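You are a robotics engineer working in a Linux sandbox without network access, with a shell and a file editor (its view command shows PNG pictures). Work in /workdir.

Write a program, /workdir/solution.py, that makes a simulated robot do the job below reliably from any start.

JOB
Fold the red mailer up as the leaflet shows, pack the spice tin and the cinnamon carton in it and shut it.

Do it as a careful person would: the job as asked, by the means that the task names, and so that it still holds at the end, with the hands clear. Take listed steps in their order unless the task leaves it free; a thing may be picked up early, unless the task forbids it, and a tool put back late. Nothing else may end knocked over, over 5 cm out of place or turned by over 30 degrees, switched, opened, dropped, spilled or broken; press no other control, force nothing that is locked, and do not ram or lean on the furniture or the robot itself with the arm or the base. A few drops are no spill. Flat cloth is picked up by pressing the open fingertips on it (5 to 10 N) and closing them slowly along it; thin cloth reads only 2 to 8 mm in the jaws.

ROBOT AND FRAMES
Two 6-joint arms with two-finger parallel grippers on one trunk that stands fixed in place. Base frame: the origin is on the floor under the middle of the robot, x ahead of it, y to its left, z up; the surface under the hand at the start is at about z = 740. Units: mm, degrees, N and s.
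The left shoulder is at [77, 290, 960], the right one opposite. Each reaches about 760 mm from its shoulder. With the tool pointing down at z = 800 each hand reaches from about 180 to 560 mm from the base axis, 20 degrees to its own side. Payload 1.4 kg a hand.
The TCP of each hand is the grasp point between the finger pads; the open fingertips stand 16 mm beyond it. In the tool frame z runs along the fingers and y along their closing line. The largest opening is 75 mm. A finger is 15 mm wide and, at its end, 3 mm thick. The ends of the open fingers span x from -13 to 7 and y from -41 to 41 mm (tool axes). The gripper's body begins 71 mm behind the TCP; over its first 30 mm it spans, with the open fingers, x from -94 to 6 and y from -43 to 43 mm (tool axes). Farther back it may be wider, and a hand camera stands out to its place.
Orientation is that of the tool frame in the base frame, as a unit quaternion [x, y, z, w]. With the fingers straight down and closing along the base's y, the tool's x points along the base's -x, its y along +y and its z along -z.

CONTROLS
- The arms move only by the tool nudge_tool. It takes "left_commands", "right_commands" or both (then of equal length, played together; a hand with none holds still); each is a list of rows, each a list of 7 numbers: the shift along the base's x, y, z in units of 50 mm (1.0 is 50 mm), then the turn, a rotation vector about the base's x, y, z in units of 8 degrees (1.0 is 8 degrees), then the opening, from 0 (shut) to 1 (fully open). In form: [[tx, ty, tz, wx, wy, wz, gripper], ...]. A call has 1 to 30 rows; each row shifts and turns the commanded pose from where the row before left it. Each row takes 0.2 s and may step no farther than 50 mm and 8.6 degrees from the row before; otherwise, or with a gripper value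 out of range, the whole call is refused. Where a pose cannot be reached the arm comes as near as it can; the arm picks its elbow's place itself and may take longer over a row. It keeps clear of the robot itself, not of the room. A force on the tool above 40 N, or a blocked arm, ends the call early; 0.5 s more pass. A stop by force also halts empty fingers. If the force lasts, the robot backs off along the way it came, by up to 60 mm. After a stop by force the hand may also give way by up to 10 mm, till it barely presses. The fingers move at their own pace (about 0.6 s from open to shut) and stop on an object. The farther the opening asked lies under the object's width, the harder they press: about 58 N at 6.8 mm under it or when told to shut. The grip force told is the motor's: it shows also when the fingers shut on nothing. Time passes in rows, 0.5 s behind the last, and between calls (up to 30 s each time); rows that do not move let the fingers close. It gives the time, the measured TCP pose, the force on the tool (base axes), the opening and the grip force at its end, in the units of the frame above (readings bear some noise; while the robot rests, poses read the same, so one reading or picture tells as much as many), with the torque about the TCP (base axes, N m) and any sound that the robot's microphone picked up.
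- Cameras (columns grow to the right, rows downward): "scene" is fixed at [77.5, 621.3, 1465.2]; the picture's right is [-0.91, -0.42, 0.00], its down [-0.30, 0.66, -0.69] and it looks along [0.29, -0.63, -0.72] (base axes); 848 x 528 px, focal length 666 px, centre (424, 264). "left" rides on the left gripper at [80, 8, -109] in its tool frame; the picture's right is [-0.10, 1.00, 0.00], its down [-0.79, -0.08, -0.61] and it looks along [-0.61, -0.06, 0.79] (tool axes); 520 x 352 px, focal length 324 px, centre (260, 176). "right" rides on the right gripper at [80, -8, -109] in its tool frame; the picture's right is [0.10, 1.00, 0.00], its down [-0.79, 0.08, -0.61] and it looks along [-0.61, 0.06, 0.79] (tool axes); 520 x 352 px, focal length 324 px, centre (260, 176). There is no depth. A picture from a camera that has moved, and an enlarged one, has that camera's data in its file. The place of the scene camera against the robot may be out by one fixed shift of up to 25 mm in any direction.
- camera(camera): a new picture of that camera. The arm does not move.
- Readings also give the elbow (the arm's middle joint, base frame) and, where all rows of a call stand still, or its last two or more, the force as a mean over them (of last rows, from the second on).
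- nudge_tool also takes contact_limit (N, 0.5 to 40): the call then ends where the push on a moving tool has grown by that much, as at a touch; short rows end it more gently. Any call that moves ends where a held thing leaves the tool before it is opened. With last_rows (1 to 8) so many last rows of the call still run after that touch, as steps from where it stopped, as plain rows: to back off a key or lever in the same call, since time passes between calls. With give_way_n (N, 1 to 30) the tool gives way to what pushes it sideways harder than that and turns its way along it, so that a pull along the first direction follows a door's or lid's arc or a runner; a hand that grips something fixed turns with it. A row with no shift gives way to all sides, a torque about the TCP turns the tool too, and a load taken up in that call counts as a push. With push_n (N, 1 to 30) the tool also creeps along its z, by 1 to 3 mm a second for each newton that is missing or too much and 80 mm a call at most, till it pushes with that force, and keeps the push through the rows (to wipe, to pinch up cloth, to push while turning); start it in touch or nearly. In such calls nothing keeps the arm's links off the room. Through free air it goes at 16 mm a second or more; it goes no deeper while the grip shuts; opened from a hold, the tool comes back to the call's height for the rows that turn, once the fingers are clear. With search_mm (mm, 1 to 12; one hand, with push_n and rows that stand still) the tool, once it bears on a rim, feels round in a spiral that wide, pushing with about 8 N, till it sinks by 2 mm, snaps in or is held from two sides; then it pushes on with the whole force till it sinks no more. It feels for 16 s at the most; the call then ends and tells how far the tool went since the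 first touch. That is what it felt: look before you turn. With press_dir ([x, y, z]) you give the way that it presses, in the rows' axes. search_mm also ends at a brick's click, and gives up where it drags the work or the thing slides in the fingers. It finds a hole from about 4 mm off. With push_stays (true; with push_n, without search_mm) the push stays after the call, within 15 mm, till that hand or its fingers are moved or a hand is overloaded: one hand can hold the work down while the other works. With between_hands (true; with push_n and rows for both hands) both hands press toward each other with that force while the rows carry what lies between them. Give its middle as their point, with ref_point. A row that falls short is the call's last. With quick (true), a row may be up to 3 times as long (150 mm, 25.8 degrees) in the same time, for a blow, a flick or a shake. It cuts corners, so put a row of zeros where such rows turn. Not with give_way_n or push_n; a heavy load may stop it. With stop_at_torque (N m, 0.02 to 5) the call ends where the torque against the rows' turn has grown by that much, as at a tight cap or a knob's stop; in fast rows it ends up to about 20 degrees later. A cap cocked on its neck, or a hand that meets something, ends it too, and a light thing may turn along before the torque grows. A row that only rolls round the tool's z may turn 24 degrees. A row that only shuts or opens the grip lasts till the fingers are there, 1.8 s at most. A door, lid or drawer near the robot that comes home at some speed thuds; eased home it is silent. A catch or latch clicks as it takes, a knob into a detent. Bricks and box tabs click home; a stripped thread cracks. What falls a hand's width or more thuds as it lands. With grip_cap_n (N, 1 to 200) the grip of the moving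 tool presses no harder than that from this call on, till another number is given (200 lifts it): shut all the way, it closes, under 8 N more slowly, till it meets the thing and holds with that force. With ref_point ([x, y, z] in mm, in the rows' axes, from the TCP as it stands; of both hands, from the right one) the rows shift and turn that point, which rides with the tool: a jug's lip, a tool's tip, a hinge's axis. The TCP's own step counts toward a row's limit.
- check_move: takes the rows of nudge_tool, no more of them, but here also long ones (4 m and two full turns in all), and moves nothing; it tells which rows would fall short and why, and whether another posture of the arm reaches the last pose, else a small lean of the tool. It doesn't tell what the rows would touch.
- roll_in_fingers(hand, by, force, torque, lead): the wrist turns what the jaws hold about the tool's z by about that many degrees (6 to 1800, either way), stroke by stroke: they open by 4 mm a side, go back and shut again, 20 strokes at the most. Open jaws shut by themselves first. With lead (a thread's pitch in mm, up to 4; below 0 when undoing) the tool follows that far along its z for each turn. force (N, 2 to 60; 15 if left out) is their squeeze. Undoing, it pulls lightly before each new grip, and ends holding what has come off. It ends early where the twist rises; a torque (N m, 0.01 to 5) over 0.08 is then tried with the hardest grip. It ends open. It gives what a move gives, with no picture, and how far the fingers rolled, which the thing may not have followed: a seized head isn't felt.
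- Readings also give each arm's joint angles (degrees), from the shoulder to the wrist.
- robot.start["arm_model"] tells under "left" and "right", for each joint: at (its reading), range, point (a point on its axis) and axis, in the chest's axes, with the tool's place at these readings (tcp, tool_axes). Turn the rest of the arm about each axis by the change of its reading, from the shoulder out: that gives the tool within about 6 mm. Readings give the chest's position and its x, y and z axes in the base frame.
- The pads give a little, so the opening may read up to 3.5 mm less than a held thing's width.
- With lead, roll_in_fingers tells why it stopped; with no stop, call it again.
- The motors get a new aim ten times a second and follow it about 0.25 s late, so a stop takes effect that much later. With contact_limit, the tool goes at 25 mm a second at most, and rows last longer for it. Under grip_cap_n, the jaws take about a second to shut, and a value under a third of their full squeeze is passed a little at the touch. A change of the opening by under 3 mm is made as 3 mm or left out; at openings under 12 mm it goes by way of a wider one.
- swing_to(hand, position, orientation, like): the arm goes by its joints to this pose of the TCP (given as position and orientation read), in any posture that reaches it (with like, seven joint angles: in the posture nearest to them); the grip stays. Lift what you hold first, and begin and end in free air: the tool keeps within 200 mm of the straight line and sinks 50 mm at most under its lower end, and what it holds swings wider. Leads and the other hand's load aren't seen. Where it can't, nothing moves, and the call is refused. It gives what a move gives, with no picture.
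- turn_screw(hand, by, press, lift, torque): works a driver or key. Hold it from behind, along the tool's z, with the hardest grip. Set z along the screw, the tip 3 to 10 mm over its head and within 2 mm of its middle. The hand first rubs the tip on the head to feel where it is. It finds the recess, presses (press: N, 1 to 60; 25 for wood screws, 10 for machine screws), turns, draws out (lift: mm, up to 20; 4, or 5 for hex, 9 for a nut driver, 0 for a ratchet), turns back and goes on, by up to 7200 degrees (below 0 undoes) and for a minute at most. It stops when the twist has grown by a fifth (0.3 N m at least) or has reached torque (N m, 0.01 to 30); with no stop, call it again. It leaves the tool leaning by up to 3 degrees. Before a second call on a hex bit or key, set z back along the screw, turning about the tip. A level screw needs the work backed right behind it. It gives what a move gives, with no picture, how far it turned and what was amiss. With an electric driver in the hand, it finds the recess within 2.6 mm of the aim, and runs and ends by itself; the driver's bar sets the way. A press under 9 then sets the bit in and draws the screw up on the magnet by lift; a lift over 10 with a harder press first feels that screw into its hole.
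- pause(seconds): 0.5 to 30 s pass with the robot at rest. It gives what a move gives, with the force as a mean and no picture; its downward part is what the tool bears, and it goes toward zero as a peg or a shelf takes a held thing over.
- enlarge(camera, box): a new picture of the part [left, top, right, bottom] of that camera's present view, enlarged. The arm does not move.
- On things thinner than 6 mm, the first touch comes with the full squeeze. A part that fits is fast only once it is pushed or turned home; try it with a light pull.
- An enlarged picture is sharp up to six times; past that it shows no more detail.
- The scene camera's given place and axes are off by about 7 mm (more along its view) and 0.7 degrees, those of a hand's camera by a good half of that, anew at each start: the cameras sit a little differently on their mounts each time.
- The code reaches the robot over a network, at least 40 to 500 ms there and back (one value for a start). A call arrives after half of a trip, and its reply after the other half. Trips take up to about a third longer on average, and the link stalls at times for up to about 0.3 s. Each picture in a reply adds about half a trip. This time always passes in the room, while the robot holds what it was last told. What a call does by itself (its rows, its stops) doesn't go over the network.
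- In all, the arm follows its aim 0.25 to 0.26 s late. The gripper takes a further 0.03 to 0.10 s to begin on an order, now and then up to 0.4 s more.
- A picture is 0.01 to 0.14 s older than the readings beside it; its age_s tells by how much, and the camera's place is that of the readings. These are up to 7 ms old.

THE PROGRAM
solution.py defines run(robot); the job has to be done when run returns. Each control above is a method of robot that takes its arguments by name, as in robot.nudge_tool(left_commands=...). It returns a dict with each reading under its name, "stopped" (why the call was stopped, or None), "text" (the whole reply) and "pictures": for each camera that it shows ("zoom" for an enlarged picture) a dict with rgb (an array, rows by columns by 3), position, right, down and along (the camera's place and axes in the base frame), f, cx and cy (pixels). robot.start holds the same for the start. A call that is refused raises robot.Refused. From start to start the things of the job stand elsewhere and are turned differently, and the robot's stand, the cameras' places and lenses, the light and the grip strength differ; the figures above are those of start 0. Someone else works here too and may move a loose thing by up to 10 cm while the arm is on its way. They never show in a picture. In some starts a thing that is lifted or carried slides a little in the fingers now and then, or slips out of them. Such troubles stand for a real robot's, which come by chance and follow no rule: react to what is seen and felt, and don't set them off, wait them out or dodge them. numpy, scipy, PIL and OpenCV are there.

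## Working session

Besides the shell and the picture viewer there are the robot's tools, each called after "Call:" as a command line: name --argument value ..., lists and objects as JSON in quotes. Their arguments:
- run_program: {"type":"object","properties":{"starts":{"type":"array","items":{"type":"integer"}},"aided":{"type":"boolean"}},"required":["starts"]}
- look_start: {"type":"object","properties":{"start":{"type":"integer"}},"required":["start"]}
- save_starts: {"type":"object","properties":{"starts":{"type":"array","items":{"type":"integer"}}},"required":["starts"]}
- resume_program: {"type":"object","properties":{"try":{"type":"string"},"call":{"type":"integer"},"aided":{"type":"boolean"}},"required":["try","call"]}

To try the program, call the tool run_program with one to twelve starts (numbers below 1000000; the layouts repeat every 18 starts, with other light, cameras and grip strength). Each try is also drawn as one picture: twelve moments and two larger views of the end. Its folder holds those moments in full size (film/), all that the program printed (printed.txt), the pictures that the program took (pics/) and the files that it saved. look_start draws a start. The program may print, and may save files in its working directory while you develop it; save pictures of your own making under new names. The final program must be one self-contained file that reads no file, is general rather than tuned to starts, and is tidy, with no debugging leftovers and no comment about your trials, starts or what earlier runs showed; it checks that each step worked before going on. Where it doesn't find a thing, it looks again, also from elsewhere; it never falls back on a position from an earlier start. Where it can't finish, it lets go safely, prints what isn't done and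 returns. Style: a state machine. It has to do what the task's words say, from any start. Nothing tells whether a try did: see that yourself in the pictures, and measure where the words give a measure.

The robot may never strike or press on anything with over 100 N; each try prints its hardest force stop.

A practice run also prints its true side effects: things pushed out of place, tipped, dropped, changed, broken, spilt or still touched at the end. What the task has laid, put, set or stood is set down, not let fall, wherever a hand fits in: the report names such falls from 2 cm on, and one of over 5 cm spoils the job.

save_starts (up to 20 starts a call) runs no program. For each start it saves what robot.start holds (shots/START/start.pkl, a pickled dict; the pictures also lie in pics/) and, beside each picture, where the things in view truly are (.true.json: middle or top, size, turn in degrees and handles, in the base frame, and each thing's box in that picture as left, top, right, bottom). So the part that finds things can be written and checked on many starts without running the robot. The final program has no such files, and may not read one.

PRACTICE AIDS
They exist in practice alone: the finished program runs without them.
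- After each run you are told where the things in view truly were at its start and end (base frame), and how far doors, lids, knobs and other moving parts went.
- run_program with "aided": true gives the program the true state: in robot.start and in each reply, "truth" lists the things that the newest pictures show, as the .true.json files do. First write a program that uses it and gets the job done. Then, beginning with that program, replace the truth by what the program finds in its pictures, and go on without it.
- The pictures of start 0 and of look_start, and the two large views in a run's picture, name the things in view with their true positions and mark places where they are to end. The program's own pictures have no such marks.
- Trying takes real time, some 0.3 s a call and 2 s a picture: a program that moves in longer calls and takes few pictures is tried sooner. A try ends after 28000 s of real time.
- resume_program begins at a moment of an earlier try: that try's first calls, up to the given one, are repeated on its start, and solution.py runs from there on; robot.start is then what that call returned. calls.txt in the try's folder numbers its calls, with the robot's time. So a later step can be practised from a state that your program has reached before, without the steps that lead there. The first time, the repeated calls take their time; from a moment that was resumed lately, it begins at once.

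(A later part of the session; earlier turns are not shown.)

```bash
cd /workdir; cat src/b_vision.py src/c_motion.py
```

```text
# ---------------------------------------------------------------- pictures

class View:
    """A picture with the pose of its camera, sorted into red card, bright background and dark robot."""

    def __init__(self, camera, picture):
        self.camera = camera
        self.rgb = np.asarray(picture["rgb"], np.float32)
        self.f, self.centre = picture["f"], vec(picture["cx"], picture["cy"])
        self.told = pose(picture["position"], frame(picture["along"], np.asarray(picture["right"], float)))
        self.pose = self.told
        self.smooth = cv2.GaussianBlur(self.rgb, (0, 0), 0.8)
        red = redness(self.smooth)
        bright = self.smooth[..., 1] > 0.45 * np.percentile(self.smooth[..., 1], 92)
        self.card = (red > 0.25).astype(np.float32) - ((red < 0.18) & bright)

    def pixel(self, points):
        local = (points - self.pose[:3, 3]) @ self.pose[:3, :3]
        return self.centre + self.f * local[..., :2] / np.maximum(local[..., 2:], 20)

    def on_level(self, pixels, z):
        rays = np.column_stack([(pixels - self.centre) / self.f, np.ones(len(pixels))]) @ self.pose[:3, :3].T
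        return self.pose[:3, 3] + rays * (z - self.pose[2, 3]) / np.minimum(rays[:, 2:], -1e-3)

    def pixel_rates(self, points, normals):
        """How fast each point's pixel moves along its normal under a twist of the point (shift, turn)."""
        local = (points - self.pose[:3, 3]) @ self.pose[:3, :3]
        depth = local[:, 2:]
        rate = self.f / depth * np.column_stack([normals, -(normals * local[:, :2] / depth).sum(1)])
        rate = rate @ self.pose[:3, :3].T
        return np.hstack([rate, np.cross(points, rate)])

    def silhouette(self, slabs, scale=1):
        mask = np.zeros((self.rgb.shape[0] * scale, self.rgb.shape[1] * scale), np.uint8)
        for solid in slabs:
            corners = np.clip(self.pixel(solid) * scale - 0.5, -9000, 9000)
            cv2.fillConvexPoly(mask, cv2.convexHull(np.round(corners.reshape(-1, 2) * 16).astype(np.int32)), 1, shift=4)
        return mask

    def covers(self, slabs, points):
        """Which points the slabs would hide or back, also beyond the picture's border."""
        wide = copy.copy(self)
        wide.f = self.f / 3
        return sample(wide.silhouette(slabs), wide.pixel(points[None]))[0] > 0


def redness(rgb):
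    return (rgb[..., 0] - rgb[..., 1]) / (rgb[..., 0] + rgb[..., 1] + 10)


def sample(image, pixels):
    pixels = (pixels - 0.5).astype(np.float32)
    return cv2.remap(image, pixels[..., 0], pixels[..., 1], cv2.INTER_LINEAR)


def folded_slabs(box, angles):
    return [apply(box @ T, SLABS[name]) for name, T in panel_poses(angles).items()]


def rim_samples(spacing=5.0):
    """Points along the panels' rims, in pairs on both faces, with the rim's direction and the panel's number."""
    rows = []
    for number, (_, _, _, outline) in enumerate(PANELS.values()):
        for a, b in zip(outline, np.roll(outline, -1, 0)):
            count = int(np.linalg.norm(b - a) / spacing)
            rows += [(*(a + (b - a) * (i + 0.5) / count), z, *unit(b - a), 0, number)
                     for i in range(count) for z in (0, CARD)]
    rows = np.array(rows)
    return rows[:, :3], rows[:, 3:6], rows[:, 6].astype(int)


def carried_by(name):
    return {name} | carried_by(PANELS[name][0]) if name else set()


RIM, RIM_DIRECTION, RIM_PANEL = rim_samples()
RIM_SENSE = np.sign([cv2.contourArea(np.float32(panel[3]), True) for panel in PANELS.values()])
RIM_TURNS_WITH = np.array([[crease in carried_by(name) for crease in CREASES] for name in PANELS])[RIM_PANEL]


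def outline_points(view, box, angles):
    """The rim points that lie on the mailer's silhouette: their numbers, places, pixels and outward normals."""
    poses = (box @ np.array([*map(panel_poses(angles).get, PANELS)]))[RIM_PANEL]
    points = np.einsum("nij,nj->ni", poses[:, :3, :3], RIM) + poses[:, :3, 3]
    pixels = view.pixel(points)
    along = view.pixel(points + np.einsum("nij,nj->ni", poses[:, :3, :3], RIM_DIRECTION)) - pixels
    normals = along[:, ::-1] * (1, -1) / (np.linalg.norm(along, axis=1)[:, None] + 1e-9)
    probes = pixels[:, None] + normals[:, None] * vec(-4, -2.5, -0.9, 0.9, 2.5, 4)[:, None]
    covered = sample(view.silhouette(folded_slabs(box, angles), 2), 2 * probes) > 0
    outward = covered[:, 1:3].all(1) & ~covered[:, 3:].any(1)
    inward = covered[:, 3:5].all(1) & ~covered[:, :3].any(1)
    normals[inward] *= -1
    outermost = ((pixels - pixels[np.arange(len(pixels)) ^ 1]) * normals).sum(1) >= 0
    in_picture = ((pixels > 5) & (pixels < vec(*view.rgb.shape[1::-1]) - 5)).all(1)
    numbers = np.flatnonzero((outward | inward) & outermost & in_picture)
    return numbers, points[numbers], pixels[numbers], normals[numbers]


def card_edges(view, pixels, normals, reach):
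    """How far along each normal, within its reach, red card gives way to the background; NaN where it doesn't."""
    steps = np.arange(-np.ceil(reach.max()) - 3, np.ceil(reach.max()) + 3.1, 0.5)
    colours = sample(view.rgb, pixels[:, None] + steps[:, None] * normals[:, None])
    green, red = colours[..., 1], redness(colours)
    valid = (red[:, :-12] > 0.22) & (red[:, 12:] < 0.1) & (green[:, 12:] > 1.5 * green[:, :-12] + 15)
    offset = steps[6:-6] / reach[:, None]
    strength = (green[:, 7:-5] - green[:, 5:-7]) * np.exp(-offset ** 2) * (valid & (abs(offset) <= 1))
    rows, window = np.arange(len(pixels))[:, None], strength.argmax(1)[:, None] + np.arange(2, 11)
    weight = np.maximum(green[rows, window + 1] - green[rows, window - 1], 0) ** 2 + 1e-6
    return np.where(strength.max(1) > 2, (weight * steps[window]).sum(1) / weight.sum(1), np.nan)


def fingertip_pixel(view, expected):
    """The apex of the dark fingertip near the expected pixel, or None."""
    corner = np.round(expected - (24, 22)).astype(int)
    patch = cv2.resize(view.rgb[corner[1]:corner[1] + 44, corner[0]:corner[0] + 48, 0], None, fx=4, fy=4)
    dark, light = np.percentile(patch[-24:], 3), np.percentile(patch[:100], 25)
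    count, labels = cv2.connectedComponents((patch < (dark + light) / 2).astype(np.uint8))
    if light < 1.6 * dark + 10 or count < 2:
        return None
    ys, xs = np.nonzero(labels == np.bincount(labels[-1], minlength=count)[1:].argmax() + 1)
    top = ys < ys.min() + 12
    if ys.min() == 0 or not 170 < top.sum() < 380:
        return None
    return corner + (vec(xs[top].mean(), ys[top].mean()) + 0.5) / 4


# ---------------------------------------------------------------- what the robot believes

def turn_twists(points, axes):
    axes = np.radians(axes)
    return np.hstack([np.cross(points, axes), axes])


def frame_twists(T):
    axes = T[:3, :3].T
    return np.vstack([np.hstack([axes, 0 * axes]), turn_twists(T[:3, 3], axes)])


class Belief:
    """One Kalman filter for the joints' offsets, the cameras' mounts, the mailer's pose and its crease angles."""

    JOINTS = {"left": slice(0, 6), "right": slice(6, 12)}
    MOUNT = {"left": slice(12, 18), "right": slice(18, 24), "scene": slice(24, 30)}
    JITTER, BOX, ANGLES = slice(30, 36), slice(36, 42), slice(42, 58)
    APEX = vec(3.4, 39.0, 15.2)

    def __init__(self, told_mounts):
        self.told_mount = told_mounts
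        self.state = np.zeros(58)
        self.cov = np.diag(np.r_[[0.5, 0.8, 1, 1.3, 1.4, 2.2] * 2, [3, 3, 3, 0.3, 0.3, 0.3] * 2,
                                 [13, 13, 13, 0.6, 0.6, 0.6], [0.1] * 28] ** 2)

    def reset(self, where, values, spread):
        where = np.atleast_1d(np.arange(len(self.state))[where])
        self.state[where] = values
        self.cov[where], self.cov[:, where] = 0, 0
        self.cov[where, where] = np.square(spread)

    @property
    def place(self):
        """The mailer's x, y and heading."""
        return self.state[self.BOX][[0, 1, 5]]

    @property
    def box(self):
        x, y, z, roll, pitch, heading = self.state[self.BOX]
        return pose((x, y, TABLE + z), rot(Z, heading) @ rot((roll, pitch, 0), 1.0))

    @property
    def angles(self):
        return dict(zip(CREASES, self.state[self.ANGLES]))

    def expect_place(self, place, shift, turn, tilt=0.1):
        self.reset(self.BOX, (*place[:2], 0, 0, 0, place[2]), (shift, shift, 0.1 + tilt, tilt, tilt, turn))

    def expect_angle(self, name, angle, spread):
        self.reset(self.ANGLES.start + CREASES.index(name), angle, spread)

    def true_tool(self, hand, read):
        """Where the tool truly is when the motors read this pose."""
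        _, points, axes, _ = arm_posture(hand, read)
        weight = (axes * np.cross(apply(read, (-40, 0, -110)) - points, -Z)).sum(1)
        sag = vec(0, 0.0009, 0.0018, 0.009, 0, 0) * weight + vec(0, 0, 0, 0, 0.35, 0.3) * np.tanh(weight / 11)
        for point, axis, offset in reversed(list(zip(points, axes, self.state[self.JOINTS[hand]] + sag))):
            read = about(point, axis, offset) @ read
        return read

    def reading_for(self, hand, wanted):
        read = wanted
        for _ in range(2):
            read = wanted @ inv(self.true_tool(hand, read)) @ read
        return read

    def aim_view(self, view):
        """Sets the view's camera pose, and gives the twist of the picture's content for each part of the state."""
        twists = np.zeros((len(self.state), 6))
        view.pose = view.told
        if view.camera in HANDS:
            read = view.told @ inv(self.told_mount[view.camera])
            view.pose = self.true_tool(view.camera, read) @ self.told_mount[view.camera]
            twists[self.JOINTS[view.camera]] = -turn_twists(*arm_posture(view.camera, read)[1:3])
        view.pose = view.pose @ twist(self.state[self.MOUNT[view.camera]]) @ twist(self.state[self.JITTER])
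        twists[self.MOUNT[view.camera]] = twists[self.JITTER] = -frame_twists(view.pose)
        return twists

    def sight_fingertips(self, view):
        """The open fingertips show how a hand's camera sits on its mount."""
        mount = self.MOUNT[view.camera]
        for side in (1, -1):
            tip = np.tile(self.APEX * (1, side, 1), (2, 1))
            view.pose = self.told_mount[view.camera] @ twist(self.state[mount])
            expected = view.pixel(tip[0])
            seen = fingertip_pixel(view, expected)
            if seen is None:
                continue
            rates = np.zeros((2, len(self.state)))
            rates[:, mount] = -view.pixel_rates(tip, np.eye(2)) @ frame_twists(view.pose).T
            spread = rates @ self.cov @ rates.T + 0.6 ** 2 * np.eye(2)
            if (seen - expected) @ np.linalg.solve(spread, seen - expected) < 16:
                gain = self.cov @ rates.T @ np.linalg.inv(spread)
                self.state = self.state + gain @ (seen - expected)
                self.cov = self.cov - gain @ rates @ self.cov

    def fit(self, view, guess=None):
        """Fits the mailer's silhouette to the picture. Gives the share of its edges found, and their number."""
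        jitter = 0.1 if view.camera == "scene" else 1.0
        self.reset(self.JITTER, 0, jitter * vec(0.9, 0.9, 0.9, 0.2, 0.2, 0.2))
        prior, prior_weight, cov = self.state.copy(), np.linalg.inv(self.cov), self.cov
        if guess is not None:
            self.state[self.BOX][[0, 1, 5]] = guess
        for limit in (30, 24, 18, 11, 7, 4, 3, 3):
            twists, box, poses = self.aim_view(view), self.box, panel_poses(self.angles)
            twists[self.BOX] = frame_twists(box)
            twists[self.BOX][:3, :3] = np.eye(3)
            creases = [(box @ poses[name], name) for name in CREASES]
            twists[self.ANGLES] = turn_twists([apply(T, PANELS[name][1]) for T, name in creases],
                                              [T[:3, :3] @ CREASE_AXIS[name] for T, name in creases])
            numbers, points, pixels, normals = outline_points(view, box, self.angles)
            if len(numbers) < 12:
                self.state = prior
                return 0.0, 0
            rates = view.pixel_rates(points, normals) @ twists.T
            rates[:, self.ANGLES] *= RIM_TURNS_WITH[numbers]
            reach = np.clip(3 * np.sqrt(((rates @ self.cov) * rates).sum(1)), 3, limit)
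            miss = card_edges(view, pixels, normals, reach)
            found = ~np.isnan(miss)
            rates, miss, scale = rates[found], miss[found], reach[found] / 4
            step = np.zeros(len(prior))
            for _ in range(4):
                weight = 0.4 / (scale ** 2 + (miss - rates @ step) ** 2)
                cov = np.linalg.inv(prior_weight + rates.T @ (rates * weight[:, None]))
                step = cov @ (rates.T @ (weight * miss) - prior_weight @ (self.state - prior))
            self.state = self.state + step
        self.cov = cov
        self.aim_view(view)
        in_sight = (sample(view.card, pixels[:, None] + normals[:, None] * vec(-4, 4)[:, None]) != 0).all(1)
        close = int((abs(miss) < 1.5).sum())
        return close / max(in_sight.sum(), close, 1), close

    def agreement(self, views, angles):
        """Red pixels less background pixels that the mailer would cover if it were folded by these angles."""
        return sum(float((view.card * view.silhouette(folded_slabs(self.box, angles))).sum()) for view in views)

    def scan_angle(self, views, name, candidates):
        """Takes the crease's angle that explains the pictures best."""
        scores = np.array([self.agreement(views, {**self.angles, name: angle}) for angle in candidates])
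        near_best = np.asarray(candidates)[scores > scores.max() - 40]
        self.expect_angle(name, near_best[abs(near_best - self.angles[name]).argmin()], 3 + np.ptp(near_best) / 3)

    def search_place(self, views, middle, shift, turn):
        """The place, within this shift and turn of the middle, where the mailer as folded explains the pictures best."""
        poses = np.array([*map(panel_poses(self.angles).get, PANELS)])[RIM_PANEL[::10]]
        outward = np.cross(RIM_DIRECTION[::10], Z) * RIM_SENSE[RIM_PANEL[::10], None]
        inner, outer = (np.einsum("nij,nj->ni", poses[:, :3, :3], RIM[::10] + margin * outward) + poses[:, :3, 3]
                        for margin in (-7, 9))
        maps = [cv2.GaussianBlur(view.card, (0, 0), 1.5) for view in views]
        for view in views:
            self.aim_view(view)
        for step, step_turn in ((14, 6), (4, 2)):
            offsets = np.arange(-shift, shift + 1, step)
            spots = np.array([(middle[0] + a, middle[1] + b, TABLE) for a in offsets for b in offsets])
            best = (-np.inf, middle)
            for heading in middle[2] + np.arange(-turn, turn + 1, step_turn):
                box, score = pose((*middle[:2], TABLE), rot(Z, heading)), 0
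                for view, image in zip(views, maps):
                    free = ~view.covers(folded_slabs(box, self.angles), apply(box, outer))
                    for points, sign in ((inner, 1), (outer[free], -1)):
                        seen = sign * sample(image, view.pixel(spots[:, None] + points @ box[:3, :3].T))
                        score = score + np.minimum(seen, 0.3 * seen).sum(1)
                best = max(best, (score.max(), (*spots[score.argmax(), :2], heading)))
            middle, shift, turn = best[1], 16, 6
        return vec(*middle)


# ---------------------------------------------------------------- moving the arms

class Snag(Exception):
    """A step did not go as planned."""


STIFFNESS = vec(80, 80, 80, 20, 15, 10)
FRICTION = vec(0.12, 0.5, 0.4, 0.2, 0.28, 0.2)
OPEN, SHUT = 75.0, 0.0
TIP = vec(2, 0, 16)


def row_size(a, b):
    return vec(np.linalg.norm(b[:3, 3] - a[:3, 3]), np.linalg.norm(turn_between(a, b)))


class Path:
    """Rows for one hand: the true pose wanted, the opening, and the force that the fingertips are to exert."""

    def __init__(self, hand, last, rows=()):
        self.hand, self.last, self.rows = hand, last, list(rows)

    def to(self, *poses, step=42, turn=7.5, grip=None, push=(0, 0, 0)):
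        for goal in poses:
            start, opening, force = self.last
            count = int(np.ceil(max(*row_size(start, goal) / (step, turn), np.linalg.norm(force - push) / 4, 1)))
            self.rows += [(blend(start, goal, share), opening if grip is None else grip, force + share * (push - force))
                          for share in np.arange(1, count + 1) / count]
            self.last = self.rows[-1]
        return self

    def stay(self, seconds, grip=None):
        self.last = (self.last[0], self.last[1] if grip is None else grip, self.last[2])
        self.rows += [self.last] * int(round(seconds / 0.2))
        return self


class Rig:
    """The two arms and their cameras, driven in true poses."""

    def __init__(self, robot):
        self.robot, self.reading = robot, dict(robot.start)
        self.belief = Belief({hand: inv(self.read(hand)) @ self.view(hand).told for hand in HANDS})
        self.aim, self.row, self.sense, self.clicks = {}, {}, {}, 0
        for hand in HANDS:
            self.restart(hand, self.width(hand))

    def restart(self, hand, opening):
        self.aim[hand], self.sense[hand] = self.read(hand), np.zeros(6)
        self.row[hand] = (self.tool(hand), opening, np.zeros(3))

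    def call(self, control, **arguments):
        reply = getattr(self.robot, control)(**arguments)
        self.clicks += str(reply.get("heard")).count("click")
        self.reading.update(reply)
        return reply

    def read(self, hand):
        return pose(self.reading[hand + "_position"], Rotation.from_quat(self.reading[hand + "_orientation"]).as_matrix())

    def tool(self, hand):
        return self.belief.true_tool(hand, self.read(hand))

    def width(self, hand):
        return self.reading[hand + "_gripper_width"]

    def lag(self, hand):
        """From where the fingertips are to where they should be."""
        return apply(self.row[hand][0], TIP) - apply(self.tool(hand), TIP)

    def view(self, camera):
        return View(camera, self.reading["pictures"][camera])

    def look(self, camera):
        self.call("camera", camera=camera)
        view = self.view(camera)
        self.belief.aim_view(view)
        return view

    def path(self, hand):
        return Path(hand, self.row[hand])

    def aims(self, hand, rows):
        """The motors' aims for these rows: offset so that the soft joints overcome their friction and exert the force."""
        aims, sense = [], self.sense[hand]
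        before = arm_posture(hand, self.belief.reading_for(hand, self.row[hand][0]))[3]
        for goal, _, force in rows:
            aim = self.belief.reading_for(hand, goal)
            _, points, axes, angles = arm_posture(hand, aim)
            sense, before = np.clip(sense + (angles - before) / 0.35, -1, 1), angles
            torques = (axes * np.cross(apply(aim, TIP) - points, force)).sum(1) / 1000
            for point, axis, offset in reversed(list(zip(points, axes, np.degrees(torques / STIFFNESS) + FRICTION * sense))):
                aim = about(point, axis, offset) @ aim
            if arm_posture(hand, aim)[0] < -7:
                raise Snag(f"the {hand} hand cannot reach {np.round(goal[:3, 3])}")
            aims.append((aim, sense))
        return aims

    def steps(self, rows):
        """The rows cut into steps that nudge_tool takes: for each the number of its row and the aims at its end."""
        plans = {hand: self.aims(hand, rows[hand]) for hand in rows}
        steps, before = [], dict(self.aim)
        for number in range(len(next(iter(rows.values())))):
            aims = {hand: plans[hand][number][0] for hand in rows}
            parts = 1 + int(max(np.max(row_size(before[hand], aims[hand]) / (49.5, 8.5)) for hand in rows))
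            steps += [(number, {hand: blend(before[hand], aims[hand], part / parts) for hand in rows})
                      for part in range(1, parts + 1)]
            before = aims
        return steps, plans

    def send(self, steps, rows, options):
        """One call of nudge_tool. Gives its reply, and how many of the steps it began."""
        before, commands = dict(self.aim), {hand: [] for hand in rows}
        for number, aims in steps:
            for hand, aim in aims.items():
                commands[hand].append([*(aim - before[hand])[:3, 3] / 50, *turn_between(before[hand], aim) / 8,
                                       rows[hand][number][1] / OPEN])
            before = aims
        reply = self.call("nudge_tool", **{hand + "_commands": np.array(commands[hand]).tolist() for hand in rows}, **options)
        short = {hand: str(reply[key]) for key in reply for hand in rows if key.startswith(hand + " hand out of reach")}
        row = re.search(r"row (\d+)", reply["stopped"] or "".join(short.values()))
        count = min(int(row[1]), len(steps)) if row else len(steps)
        before = steps[count - 2][1] if count > 1 else dict(self.aim)
        number, aims = steps[count - 1]
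        self.aim.update(aims)
        self.row.update({hand: rows[hand][number] for hand in rows})
        for hand, text in short.items():
            missing = vec(*re.search(r"short by ([\d.]+) mm and ([\d.]+) deg", text).groups())
            shares = 1 - np.minimum(missing / (row_size(before[hand], aims[hand]) + 1e-6), 1)
            self.aim[hand] = pose(blend(before[hand], aims[hand], shares[0])[:3, 3], blend(before[hand], aims[hand], shares[1])[:3, :3])
            if (missing > (14, 9)).any():
                raise Snag(f"the {hand} hand falls short: {text}")
        return reply, count

    def run(self, *paths, carrying=False, **options):
        """Plays the paths together. Card that springs out of the jaws is no reason to stop; a lost load is."""
        length = max(len(path.rows) for path in paths)
        rows = {path.hand: path.rows + [path.last] * (length - len(path.rows)) for path in paths}
        while length:
            steps, plans = self.steps(rows)
            reply, count = self.send(steps[:30], rows, options)
            done = steps[count - 1][0] + 1
            self.sense.update({hand: plans[hand][done - 1][1] for hand in rows})
            if count < len(steps) and count == 30:
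                done = steps[count][0]
            if reply["stopped"]:
                done -= 1
                rows = {hand: rows.get(hand, [self.row[hand]] * length) for hand in HANDS}
                for hand in HANDS:
                    self.restart(hand, self.row[hand][1])
                if carrying or "held thing" not in reply["stopped"]:
                    raise Snag(f"a move ended early: {reply['stopped']}")
            rows, length = {hand: rest[done:] for hand, rest in rows.items()}, length - done

    def try_run(self, path, **options):
        """Plays a path that may well end early; the other hand then takes up its hold again."""
        hold = self.path(OTHER[path.hand]).stay(0.2)
        try:
            self.run(path, **options)
        except Snag:
            self.run(hold)

    def wait(self, seconds):
        self.call("pause", seconds=seconds)
```

```bash
cd /workdir; cat src/e_job.py
```

```text
# ---------------------------------------------------------------- hand poses in the mailer's frame
# Poses are written for the left hand; `Job.at` mirrors them for the right.

HOLD = 4
BENCH = vec(385, 0, 0)
FLIP = np.diag([1.0, -1, 1, 1])


def flat_hand(lean, swing=0.0, forward=0.0):
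    """Fingers closing along v and camera to the front; tipped to the front, leant out, then swung round to the front."""
    return rot(Z, swing) @ rot(X, -lean) @ rot(Y, -forward) @ DOWN


def edge_hand(lean, forward=0.0):
    """Fingers closing along u and camera to the side; leant out to the side, then to the front."""
    return rot(Y, -forward) @ rot(X, -lean) @ frame(-Z, Y)


def tip_at(point, rotation, tip=TIP):
    return pose(np.asarray(point, float) - rotation @ tip, rotation)


def finger(rotation, direction, opening=OPEN):
    """The tip, in the tool's frame, of the finger that lies farther in this direction."""
    return TIP + np.sign(rotation[:, 1] @ direction) * opening / 2 * Y


def standing(u, v, rotation):
    """The pose with the fingertips' lower corner on the card."""
    return tip_at((u, v, CARD), rotation, vec(0.5 - 5.5 * np.sign(rotation[2, 0]), 0, TIP[2]))


def front_hold(angle, radius):
    """The pose that pinches the front wall, standing at this angle, with the fingertips this far from its crease."""
    return about(vec(-HALF_DEPTH, 0, CARD / 2), Y, angle - 90) @ tip_at((-HALF_DEPTH, 58, radius), edge_hand(30))


def raised(T, height):
    return pose(height * Z) @ T


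def down(newtons):
    return -newtons * Z


# ---------------------------------------------------------------- the job

class Job:
    def __init__(self, robot):
        self.rig = Rig(robot)

    @property
    def belief(self):
        return self.rig.belief

    def at(self, hand, T):
        return self.belief.box @ (T if hand == "left" else FLIP @ T @ FLIP)

    def towards(self, hand, direction):
        return self.belief.box[:3, :3] @ (vec(1, SIGN[hand], 1) * direction)

    def room(self, hand, poses):
        return min(room(hand, self.at(hand, T)) for T in poses)

    def easiest(self, hand, options, poses):
        """The first option whose poses are within easy reach, or else the one that comes nearest to that."""
        return max(options, key=lambda option: min(self.room(hand, poses(option)), 10))

    def unturned(self, hand):
        """The turn that takes most of the mailer's heading out of a hand's pose."""
        return rot(Z, -0.6 * SIGN[hand] * self.belief.place[2])

    def go(self, hand, *poses, **options):
        return self.rig.path(hand).to(*[self.at(hand, T) for T in poses], **options)

    def press(self, hand, T, newtons, grip=SHUT):
        """The path that comes down gently on the card at T and presses on it."""
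        return (self.go(hand, raised(T, 70), grip=grip).to(self.at(hand, raised(T, 12)))
                .to(self.at(hand, raised(T, -2)), step=5).to(self.at(hand, T), push=down(newtons)))

    def braced(self, path):
        """Plays one hand's path while the other, which holds the mailer down, counters its sideways push."""
        T, opening, force = self.rig.row[OTHER[path.hand]]
        rows = [(T, opening, force * Z - push * (1, 1, 0)) for _, _, push in path.rows]
        self.rig.run(path, Path(OTHER[path.hand], rows[-1], rows))

    def rise(self, hand, height):
        path = self.rig.path(hand)
        return path.to(path.last[0]).to(raised(path.last[0], height))

    def lookout(self, hand):
        return tip_at((0, 215, 160), self.unturned(hand) @ edge_hand(4))

    def inspect(self, hands=HANDS, shift=6, **expected):
        """Looks at the mailer and measures its place and the creases named, each given as (expected, least, most)."""
        belief, ranges = self.belief, {name.replace("_", " "): angles for name, angles in expected.items()}
        for name, (angle, _, _) in ranges.items():
            belief.expect_angle(name, angle, 5)
        views = [self.rig.look(hand) for hand in hands]
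        belief.expect_place(belief.place, shift, shift / 3)
        for _ in range(2):
            if shift > 8:
                belief.expect_place(belief.search_place(views, belief.place, 42, 18), 6, 2)
            for name, (_, least, most) in ranges.items():
                belief.scan_angle(views, name, np.arange(least, most + 1, 4.0))
        return [belief.fit(view) for view in views]

    def look_over(self, **options):
        self.rig.run(*[self.go(hand, self.lookout(hand), grip=SHUT) for hand in HANDS])
        return self.inspect(**options)

    def prise(self, hand, flap, edge, outward, camera_side, tip_back, most):
        """One open finger pins the card, the other pinches a flat flap's edge and rocks it up; it stays a little raised."""
        rig, gap = self.rig, 6
        upright = rot(np.cross(Z, camera_side), tip_back) @ frame(-Z, camera_side)
        pin, bite = edge + (gap - OPEN) * outward + CARD * Z, OPEN - gap

        def rocked(angle, opening=OPEN):
            return tip_at(pin, rot(np.cross(outward, Z), angle) @ upright, finger(upright, -outward, opening) + 4 * X)

        most = next((a for a in range(most, 16, -4) if self.room(hand, [rocked(a)]) > 5), 16)
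        rig.run(self.go(hand, raised(rocked(0), 100), raised(rocked(0), 60), grip=OPEN))
        self.inspect([hand], 8)
        for attempt in range(5):
            rig.run(self.go(hand, raised(rocked(-2), 12), step=25))
            trim = pose(rig.lag(hand) * (1, 1, 0))
            for level, angle in ((-2.2 - 0.8 * (attempt % 2), 20), (-1.0, most)):
                def pinching(tilt, opening):
                    return trim @ self.at(hand, rocked(tilt, opening))

                path = rig.path(hand).to(pinching(level, OPEN), step=5, push=rig.row[hand][2])
                path.to(path.last[0], push=down(12)).to(pinching(level, bite), push=down(12), grip=bite - 3).stay(0.8)
                path.to(pinching(0.5, bite), push=down(12), grip=bite - 22, turn=1.5)
                path.to(pinching(angle, bite - angle / 8), push=down(12)).stay(0.2)
                rig.try_run(path, grip_cap_n=7)
                rig.try_run(rig.path(hand).stay(0.4, grip=OPEN).to(pinching(angle / 2, OPEN), push=down(6)))
            rig.run(self.rise(hand, 15).to(self.at(hand, raised(rocked(0), 60))), grip_cap_n=200)
            self.inspect([hand], 4, **{flap: (9, 0, 60)})
            if self.belief.angles[flap] > 7:
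                return
        raise Snag(f"the {flap} does not come off the table")

    # ------------------------------------------------------------ states

    def survey(self):
        rig, belief = self.rig, self.belief
        rig.run(*[rig.path(hand).to(pose((340, SIGN[hand] * 140, 1000), DOWN), grip=OPEN) for hand in HANDS])
        views = [rig.look(hand) for hand in HANDS] + [rig.look("scene")]
        for view in views[:2]:
            belief.sight_fingertips(view)
        belief.expect_place(belief.search_place(views, (380, 0, 0), 224, 54), 40, 10)
        for view in views:
            belief.fit(view, belief.search_place([view], belief.place, 42, 6))
        nearest = min(solid[..., 0].min() for solid in folded_slabs(belief.box, {}))
        self.bench = vec(max(405, nearest + 130), 0, 0)
        return "prise_wing"

    def draw_near(self):
        """Both hands press lightly on the floor and draw the blank toward the robot."""
        spot, pull = standing(-5, 68, edge_hand(33)), pose(-50 * X)
        self.rig.run(*[self.press(hand, spot, 6).to(pull @ self.at(hand, spot), step=6, push=down(6) - 3 * X).stay(0.2)
                       .to(pull @ self.at(hand, raised(spot, 60))) for hand in HANDS])
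        self.belief.expect_place(self.belief.place - (35, 0, 0), 20, 5)
        self.look_over(shift=20)
        return "prise_wing"

    def prise_wing(self):
        hand = min(HANDS, key=lambda side: np.linalg.norm(self.at(side, pose((190, 143, 0)))[:2, 3] - (77, SIGN[side] * 290)))
        back = next((b for b in (5, 12, 20) if self.room(hand, [tip_at((190, 110, 12), flat_hand(-a, 0, b)) for a in (0, 22)]) > 5), None)
        if back is None:
            return "draw_near"
        self.worker = hand
        self.rig.run(*[self.go(side, tip_at((-10, 130, 150), self.unturned(side) @ edge_hand(15))) for side in HANDS])
        self.prise(hand, hand + " wing", vec(190, 143.3, 0), Y, -X, back, 40)
        return "raise_back"

    def raise_back(self):
        """The lower open finger slides under the raised wing and swings the lid and the back wall up."""
        rig, hand, holder = self.rig, self.worker, OTHER[self.worker]
        fan = next((f for f in (0, 10, 20, 30, 40) if self.room(hand, [tip_at((195, 100, 32), flat_hand(54, 0, f))]) > 12), 48)

        def scoop(angle, v, z=0):
            rotation = rot(Y, -0.35 * angle) @ flat_hand(54, 0, fan * (1 - angle / 130))
            return tip_at((HALF_DEPTH + 133 * cos(angle), v, z + 133 * sin(angle)), rotation, finger(rotation, -Z))

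        rig.run(self.go(hand, scoop(0, 156, 70), scoop(0, 156, 15), grip=OPEN),
                self.press(holder, standing(-25, 55, self.unturned(holder) @ edge_hand(28)), 14))
        rig.run(self.go(hand, scoop(0, 154, 3), step=5).to(self.at(hand, scoop(0, 130, 3)), self.at(hand, scoop(0, 102, 6)), step=8))
        rig.run(self.go(hand, scoop(8, 96), scoop(18, 90), scoop(30, 85), step=12))
        rig.run(self.go(hand, *[scoop(a, 85) for a in (45, 60, 72, 84, 94)], step=30).stay(1.5))
        rig.run(self.go(hand, *[scoop(a, 85) for a in (76, 56, 36)], scoop(36, 170)))
        rig.run(self.rise(holder, 60), self.go(hand, tip_at((90, 190, 150), flat_hand(40, 20))))
        self.look_over(shift=12, back=(45, 0, 72), lid=(5, -8, 32), **{hand + " wing": (20, 0, 60)})
        return "stand_back"

    def bend_back(self, newtons):
        """A fingertip behind the lid bends the back wall over the floor, then presses on the wall itself with this force."""
        rig, hand, holder = self.rig, self.worker, OTHER[self.worker]
        first = self.belief.angles["back"] - 18

        def behind(angle, v=65, radius=None, swings=None, lean=50):
            swing = np.interp(angle, (first, 135), swings or (first_swing, last_swing))
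            radius = radius or np.interp(angle, (30, 70, 100, 135), (110, 125, 125, 90))
            return tip_at((HALF_DEPTH + radius * cos(angle), v, radius * sin(angle)), flat_hand(lean, swing))

        first_swing = self.easiest(hand, (0, 15, 30, 45), lambda s: [behind(first, v, None, (s, s)) for v in (65, 175)])
        last_swing = self.easiest(hand, (0, -15, -30, -45), lambda s: [behind(150, 65, None, (s, s))])
        stand = self.easiest(holder, [standing(-8, 188, rot(Z, s) @ edge_hand(38)) for s in (0, 10, -10, 20, -20, 30, -30)],
                             lambda T: [T, raised(T, 70)])
        rig.run(self.go(hand, tip_at((50, 190, 140), flat_hand(30, first_swing)), behind(first, 175), grip=SHUT),
                self.press(holder, stand, 22, grip=OPEN))
        path = self.go(hand, *[behind(a) for a in np.linspace(first, 135, 7)], step=30)
        if newtons:
            path.to(self.at(hand, behind(133, 72, 50, lean=56)), step=10, push=down(5)).stay(0.4)
            path.to(self.at(hand, behind(146, 72, 53, lean=56)), push=self.towards(hand, newtons * vec(-0.15, 0, -1)))
        self.braced(path)
        rig.wait(6 if newtons else 1)
        if newtons:
            self.braced(self.go(hand, behind(140, 72, 53, lean=56), push=down(6))
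                        .to(*[self.at(hand, behind(a, 78, 50, lean=62)) for a in (115, 92, 66)], self.at(hand, behind(62, 185, 56, lean=62)), step=20))
        else:
            self.braced(self.go(hand, *[behind(a) for a in (120, 105, 85, 64)], behind(64, 180)))
        rig.run(self.rise(holder, 60), self.go(hand, tip_at((60, 210, 130), flat_hand(40, first_swing))))
        self.look_over(shift=12, back=(85 if newtons else 70, 0, 100), lid=(5, -8, 32), **{hand + " wing": (25, 0, 60)},
                       **{side + " back ear": (-8, -40, 8) for side in HANDS if newtons})

    def stand_back(self):
        self.bend_back(0)
        return "centre"

    def crease_back(self):
        """The side walls only roll over the back ears if the back wall stands all but upright by itself."""
        self.bend_back(21)
        return "lean_back"

    def wing_hold(self, hand, **angles):
        """The pose that pinches a wing of the lid, folded as it is now but for the angles given."""
        angles = {**self.belief.angles, "wing": min(self.belief.angles[hand + " wing"], 20), **angles}
        wing = panel_poses({**angles, "left wing": angles["wing"]})["left wing"]
        return wing @ tip_at((188, 108, CARD / 2), rot(Y, 90) @ edge_hand(50))

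    def take_wing(self, hand, beside):
        hold = self.wing_hold(hand)
        self.rig.run(self.go(hand, pose((-50, 30, 0)) @ hold @ pose(-60 * Z), hold @ pose(-60 * Z), grip=OPEN), beside)
        self.rig.run(self.go(hand, hold, step=25).stay(1.0, grip=SHUT))
        return hold

    def leave_wing(self, hand, hold):
        outside = hold @ pose(-60 * Z)
        self.rig.run(self.rig.path(hand).stay(0.4, grip=OPEN).to(self.at(hand, outside), self.at(hand, pose((-60, 30, 0)) @ outside)))

    def lean_back(self):
        """Straightens the raised wing and eases the lid back, both out of the way of the work on the walls."""
        rig, hand, holder = self.rig, self.worker, OTHER[self.worker]
        self.take_wing(hand, self.press(holder, standing(-20, 188, edge_hand(38)), 14, grip=OPEN))
        straight = self.wing_hold(hand, back=95, wing=-10)
        leant = tip_at((122, 108, 118), edge_hand(55, 8))
        rig.run(self.go(hand, straight, step=15).stay(0.6).stay(0.6, grip=OPEN).to(self.at(hand, leant), step=20).stay(0.4)
                .to(self.at(hand, pose(-30 * X) @ leant), step=20))
        self.leave_wing(hand, pose(-30 * X) @ leant)
        rig.run(self.rise(holder, 60))
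        self.look_over(back=(72, 56, 100), **{hand + " wing": (0, -24, 40)})
        return "raise_front"

    def centre(self):
        """Carries the mailer by a wing to where both hands can work on it."""
        rig, hand, belief = self.rig, self.worker, self.belief
        hold = self.take_wing(hand, self.go(OTHER[hand], tip_at((-50, 200, 170), self.unturned(OTHER[hand]) @ edge_hand(10))))
        start = self.at(hand, raised(hold, 18))
        belief.expect_place(self.bench, 20, 8)
        rig.run(rig.path(hand).to(start, step=10).to(self.at(hand, raised(hold, 18)), step=15, turn=3).stay(0.4),
                rig.path(OTHER[hand]).stay(0.2).to(self.at(OTHER[hand], tip_at((-50, 200, 170), edge_hand(10))), step=15, turn=3))
        rig.run(self.go(hand, hold, step=6).stay(0.4))
        self.leave_wing(hand, hold)
        self.look_over(shift=20, back=(belief.angles["back"], 60, 92), lid=(belief.angles["lid"], -8, 32), **{hand + " wing": (20, 0, 60)})
        return "crease_back"

    def raise_front(self):
        rig, hand, holder = self.rig, "left", "right"
        rig.run(self.press(holder, standing(-15, 58, edge_hand(40)), 24))
        self.prise(hand, "front", vec(-124, 60, 0), -X, Y, 20, 28)
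        rotation = self.easiest(hand, [edge_hand(25, forward) for forward in (42, 36, 30)],
                                lambda R: [tip_at((-134, 58, 5), R, finger(R, -X))])

        def behind(angle, radius):
            return tip_at((-HALF_DEPTH - radius * cos(angle), 58, radius * sin(angle)), rotation, finger(rotation, -X))

        path = self.go(hand, raised(behind(4, 74), 50), raised(behind(4, 74), 10)).to(self.at(hand, behind(4, 72)), step=5)
        path.to(self.at(hand, behind(5, 56)), step=8)
        for angle in (18, 35, 52, 70, 84, 96):
            path.to(self.at(hand, behind(angle, np.interp(angle, (18, 60), (53, 48)))), step=6,
                    push=self.towards(hand, min(4 + angle / 9, 9) * vec(sin(angle), 0, cos(angle))))
        self.braced(path.stay(1.6))
        self.braced(self.go(hand, behind(70, 50), behind(45, 52), front_hold(70, 28), grip=66, step=12))
        rig.run(self.rise(holder, 90))
        rig.run(self.go(hand, front_hold(70, 26), push=down(4)).stay(1.0, grip=SHUT))
        rig.run(self.go(hand, *[front_hold(a, 26) for a in (92, 104)], push=down(5)), self.go(holder, raised(front_hold(86, 26), 70) @ pose(-60 * Z), self.lookout(holder)))
        rig.wait(3)
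        self.belief.expect_place(BENCH, 8, 3)
        rig.run(self.go(hand, front_hold(86, 26), push=down(3), step=10).to(self.at(hand, front_hold(86, 26)), push=down(18)))
        self.belief.expect_angle("front", 86, 0.5)
        self.inspect([holder], 8, back=(72, 56, 96))
        return "right_ears"

    def hold_front(self, hand):
        """Pinches the front wall upright and presses the mailer down on the table."""
        rig, hold = self.rig, front_hold(86, 26)
        rig.run(self.go(hand, raised(hold, 80), grip=40).to(self.at(hand, hold), step=25).stay(1.0, grip=SHUT)
                .to(self.at(hand, hold), push=down(18)))

    def release_front(self, hand):
        path = self.rig.path(hand)
        self.rig.run(path.to(path.last[0]).stay(0.6, grip=40).to(raised(path.last[0], 80)))

    def fold_ears(self, hand):
        """A fingertip bends both ears of one side well past square."""
        rig = self.rig
        for wall, end in (("front", -1), ("back", 1)):
            def behind(angle, radius=43, gap=4):
                sway = np.interp(angle, (20, 60, 100, 130), (6, 0, 2, 10)) if wall == "back" else 0
                swing = np.interp(angle, (10, 120), (10, 42) if wall == "back" else (0, 18))
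                hinge, radius = vec(end * HALF_DEPTH + sway, 95, 31), radius - 5 * (angle > 110)
                return tip_at(hinge + radius * vec(-end * sin(angle), cos(angle), 0) + gap * vec(end * cos(angle), sin(angle), 0),
                              flat_hand(57, swing))

            start = behind(0, 40, 36 if wall == "front" else 50)
            path = self.go(hand, pose((0, 60, 30)) @ start, grip=SHUT).to(self.at(hand, start), step=30)
            for angle in (10, 35, 60, 80, 100, 122, 145):
                path.to(self.at(hand, behind(angle)), step=14, push=self.towards(hand, -3 * vec(end * cos(angle), sin(angle), 0)))
            rig.run(path)
            rig.wait(HOLD)
            missed = np.linalg.norm(rig.lag(hand)) > 18
            rig.run(self.go(hand, behind(115), behind(85), behind(65, 44, 20), tip_at((end * 10, 185, 50), flat_hand(57, 10))))
            if missed:
                raise Snag(f"the {hand} {wall} ear did not fold")
            self.belief.expect_angle(f"{hand} {wall} ear", 88, 3)
        rig.run(self.go(hand, self.lookout(hand)))
        self.inspect([hand], back=(72, 56, 96))

    def prop_back(self, hand):
        def behind(u, v=85):
            return tip_at((u, v, 34), flat_hand(67, 2))

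        self.rig.run(self.go(hand, raised(behind(60, 205), 50), behind(104, 170), behind(104), grip=SHUT)
                     .to(self.at(hand, behind(62)), step=12, push=self.towards(hand, -6 * X)).stay(1.0)
                     .to(self.at(hand, behind(95)), self.at(hand, behind(90, 185)), self.at(hand, raised(behind(30, 205), 40))))

    def right_ears(self):
        self.fold_ears("right")
        return "left_ears"

    def left_ears(self):
        self.hold_front("right")
        self.release_front("left")
        self.fold_ears("left")
        return "left_wall"

    def roll_wall(self, hand):
        """Swings a side flap up and rolls it over the ears with one finger while the other keeps the outer wall upright."""
        rig, holder, u = self.rig, OTHER[hand], -22
        held = rig.row[holder][0]
        tilted = about(self.at(holder, pose((0, HALF_WIDTH, 0)))[:3, 3], SIGN[hand] * self.belief.box[:3, 0], 10) @ held

        def jaws(v, z, lean, opening):
            rotation = flat_hand(lean, 0, 22)
            return self.at(hand, tip_at((u, v, z), rotation, finger(rotation, -Y, opening)))

        def pushing(newtons, angle):
            return self.towards(hand, newtons * vec(0, -sin(angle), cos(angle)))

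        rig.run(rig.path(holder).to(held, push=down(3)).to(tilted, turn=3, push=down(3)),
                rig.path(hand).to(jaws(246, 110, 45, 0), jaws(246, 30, 45, 0), grip=SHUT).to(jaws(244, 12, 45, 0), step=10))
        rig.run(rig.path(hand).to(jaws(203, 12, 48, 0), step=12))
        rig.run(rig.path(holder).to(held, turn=3, push=down(3)).to(held, push=down(18)))
        path = rig.path(hand)
        for angle, opening in ((15, 0), (30, 0), (45, 0), (62, 58), (78, 58), (92, 58)):
            path.to(jaws(HALF_WIDTH + 105 * cos(angle), 105 * sin(angle), 50, opening), step=12, grip=opening, push=pushing(2.5, angle))
        rig.run(path)
        path = rig.path(hand)
        for roll, lean, opening, newtons in ((22, 56, 58, 4), (45, 56, 59, 5), (68, 46, 59, 5), (90, 32, 57, 4), (106, 25, 53, 4),
                                             (122, 17, 46, 4), (137, 9, 38, 3), (152, 2, 29, 2), (163, 2, 20, 0), (172, 5, 13, 0)):
            v, z = vec(95, 66) + 44 * vec(-sin(roll), cos(roll)) + 4 * vec(cos(roll), sin(roll))
            path.to(jaws(v, z, lean, opening), step=6, turn=4, grip=opening, push=pushing(newtons, 90 + min(roll, 90)))
            if roll in (45, 90, 122, 152):
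                rig.run(path)
                path = rig.path(hand)
        rig.run(path.to(jaws(90, 25, 7, 9), turn=3, grip=SHUT).stay(1.2))
        if rig.width(hand) > 13:
            rig.run(rig.path(hand).to(jaws(90, 27, 13, 9), turn=3).stay(0.8))
        clicks = rig.clicks
        rig.run(rig.path(hand).to(jaws(91, 26, 0, 9), turn=3, push=down(12)), grip_cap_n=32)
        for lean in (-7, -14, -20):
            rig.run(rig.path(hand).to(jaws(91, 26, lean, 9 - 0.4 * lean), turn=3, push=down(12)).stay(0.4))
        rig.run(rig.path(hand).to(jaws(91, 28, -8, 12), turn=3).stay(0.6, grip=36).to(jaws(78, 110, 0, 36), step=30), grip_cap_n=200)
        for name in ("outer", "top", "inner"):
            self.belief.expect_angle(f"{hand} {name}", 90, 0.3)
        for wall in ("front", "back"):
            self.belief.expect_angle(f"{hand} {wall} ear", 90, 0.3)

    def left_wall(self):
        self.rig.run(self.go("right", front_hold(86, 26), push=down(18)))
        self.prop_back("left")
        self.roll_wall("left")
        return "right_wall"

    def right_wall(self):
        self.hold_front("left")
        self.release_front("right")
        self.roll_wall("right")
        self.release_front("left")
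        self.look_over(back=(85, 68, 96))
        return None

    def step(self, state):
        return getattr(self, state)()

    def work(self, state="survey"):
        while state:
            state = self.step(state)
```

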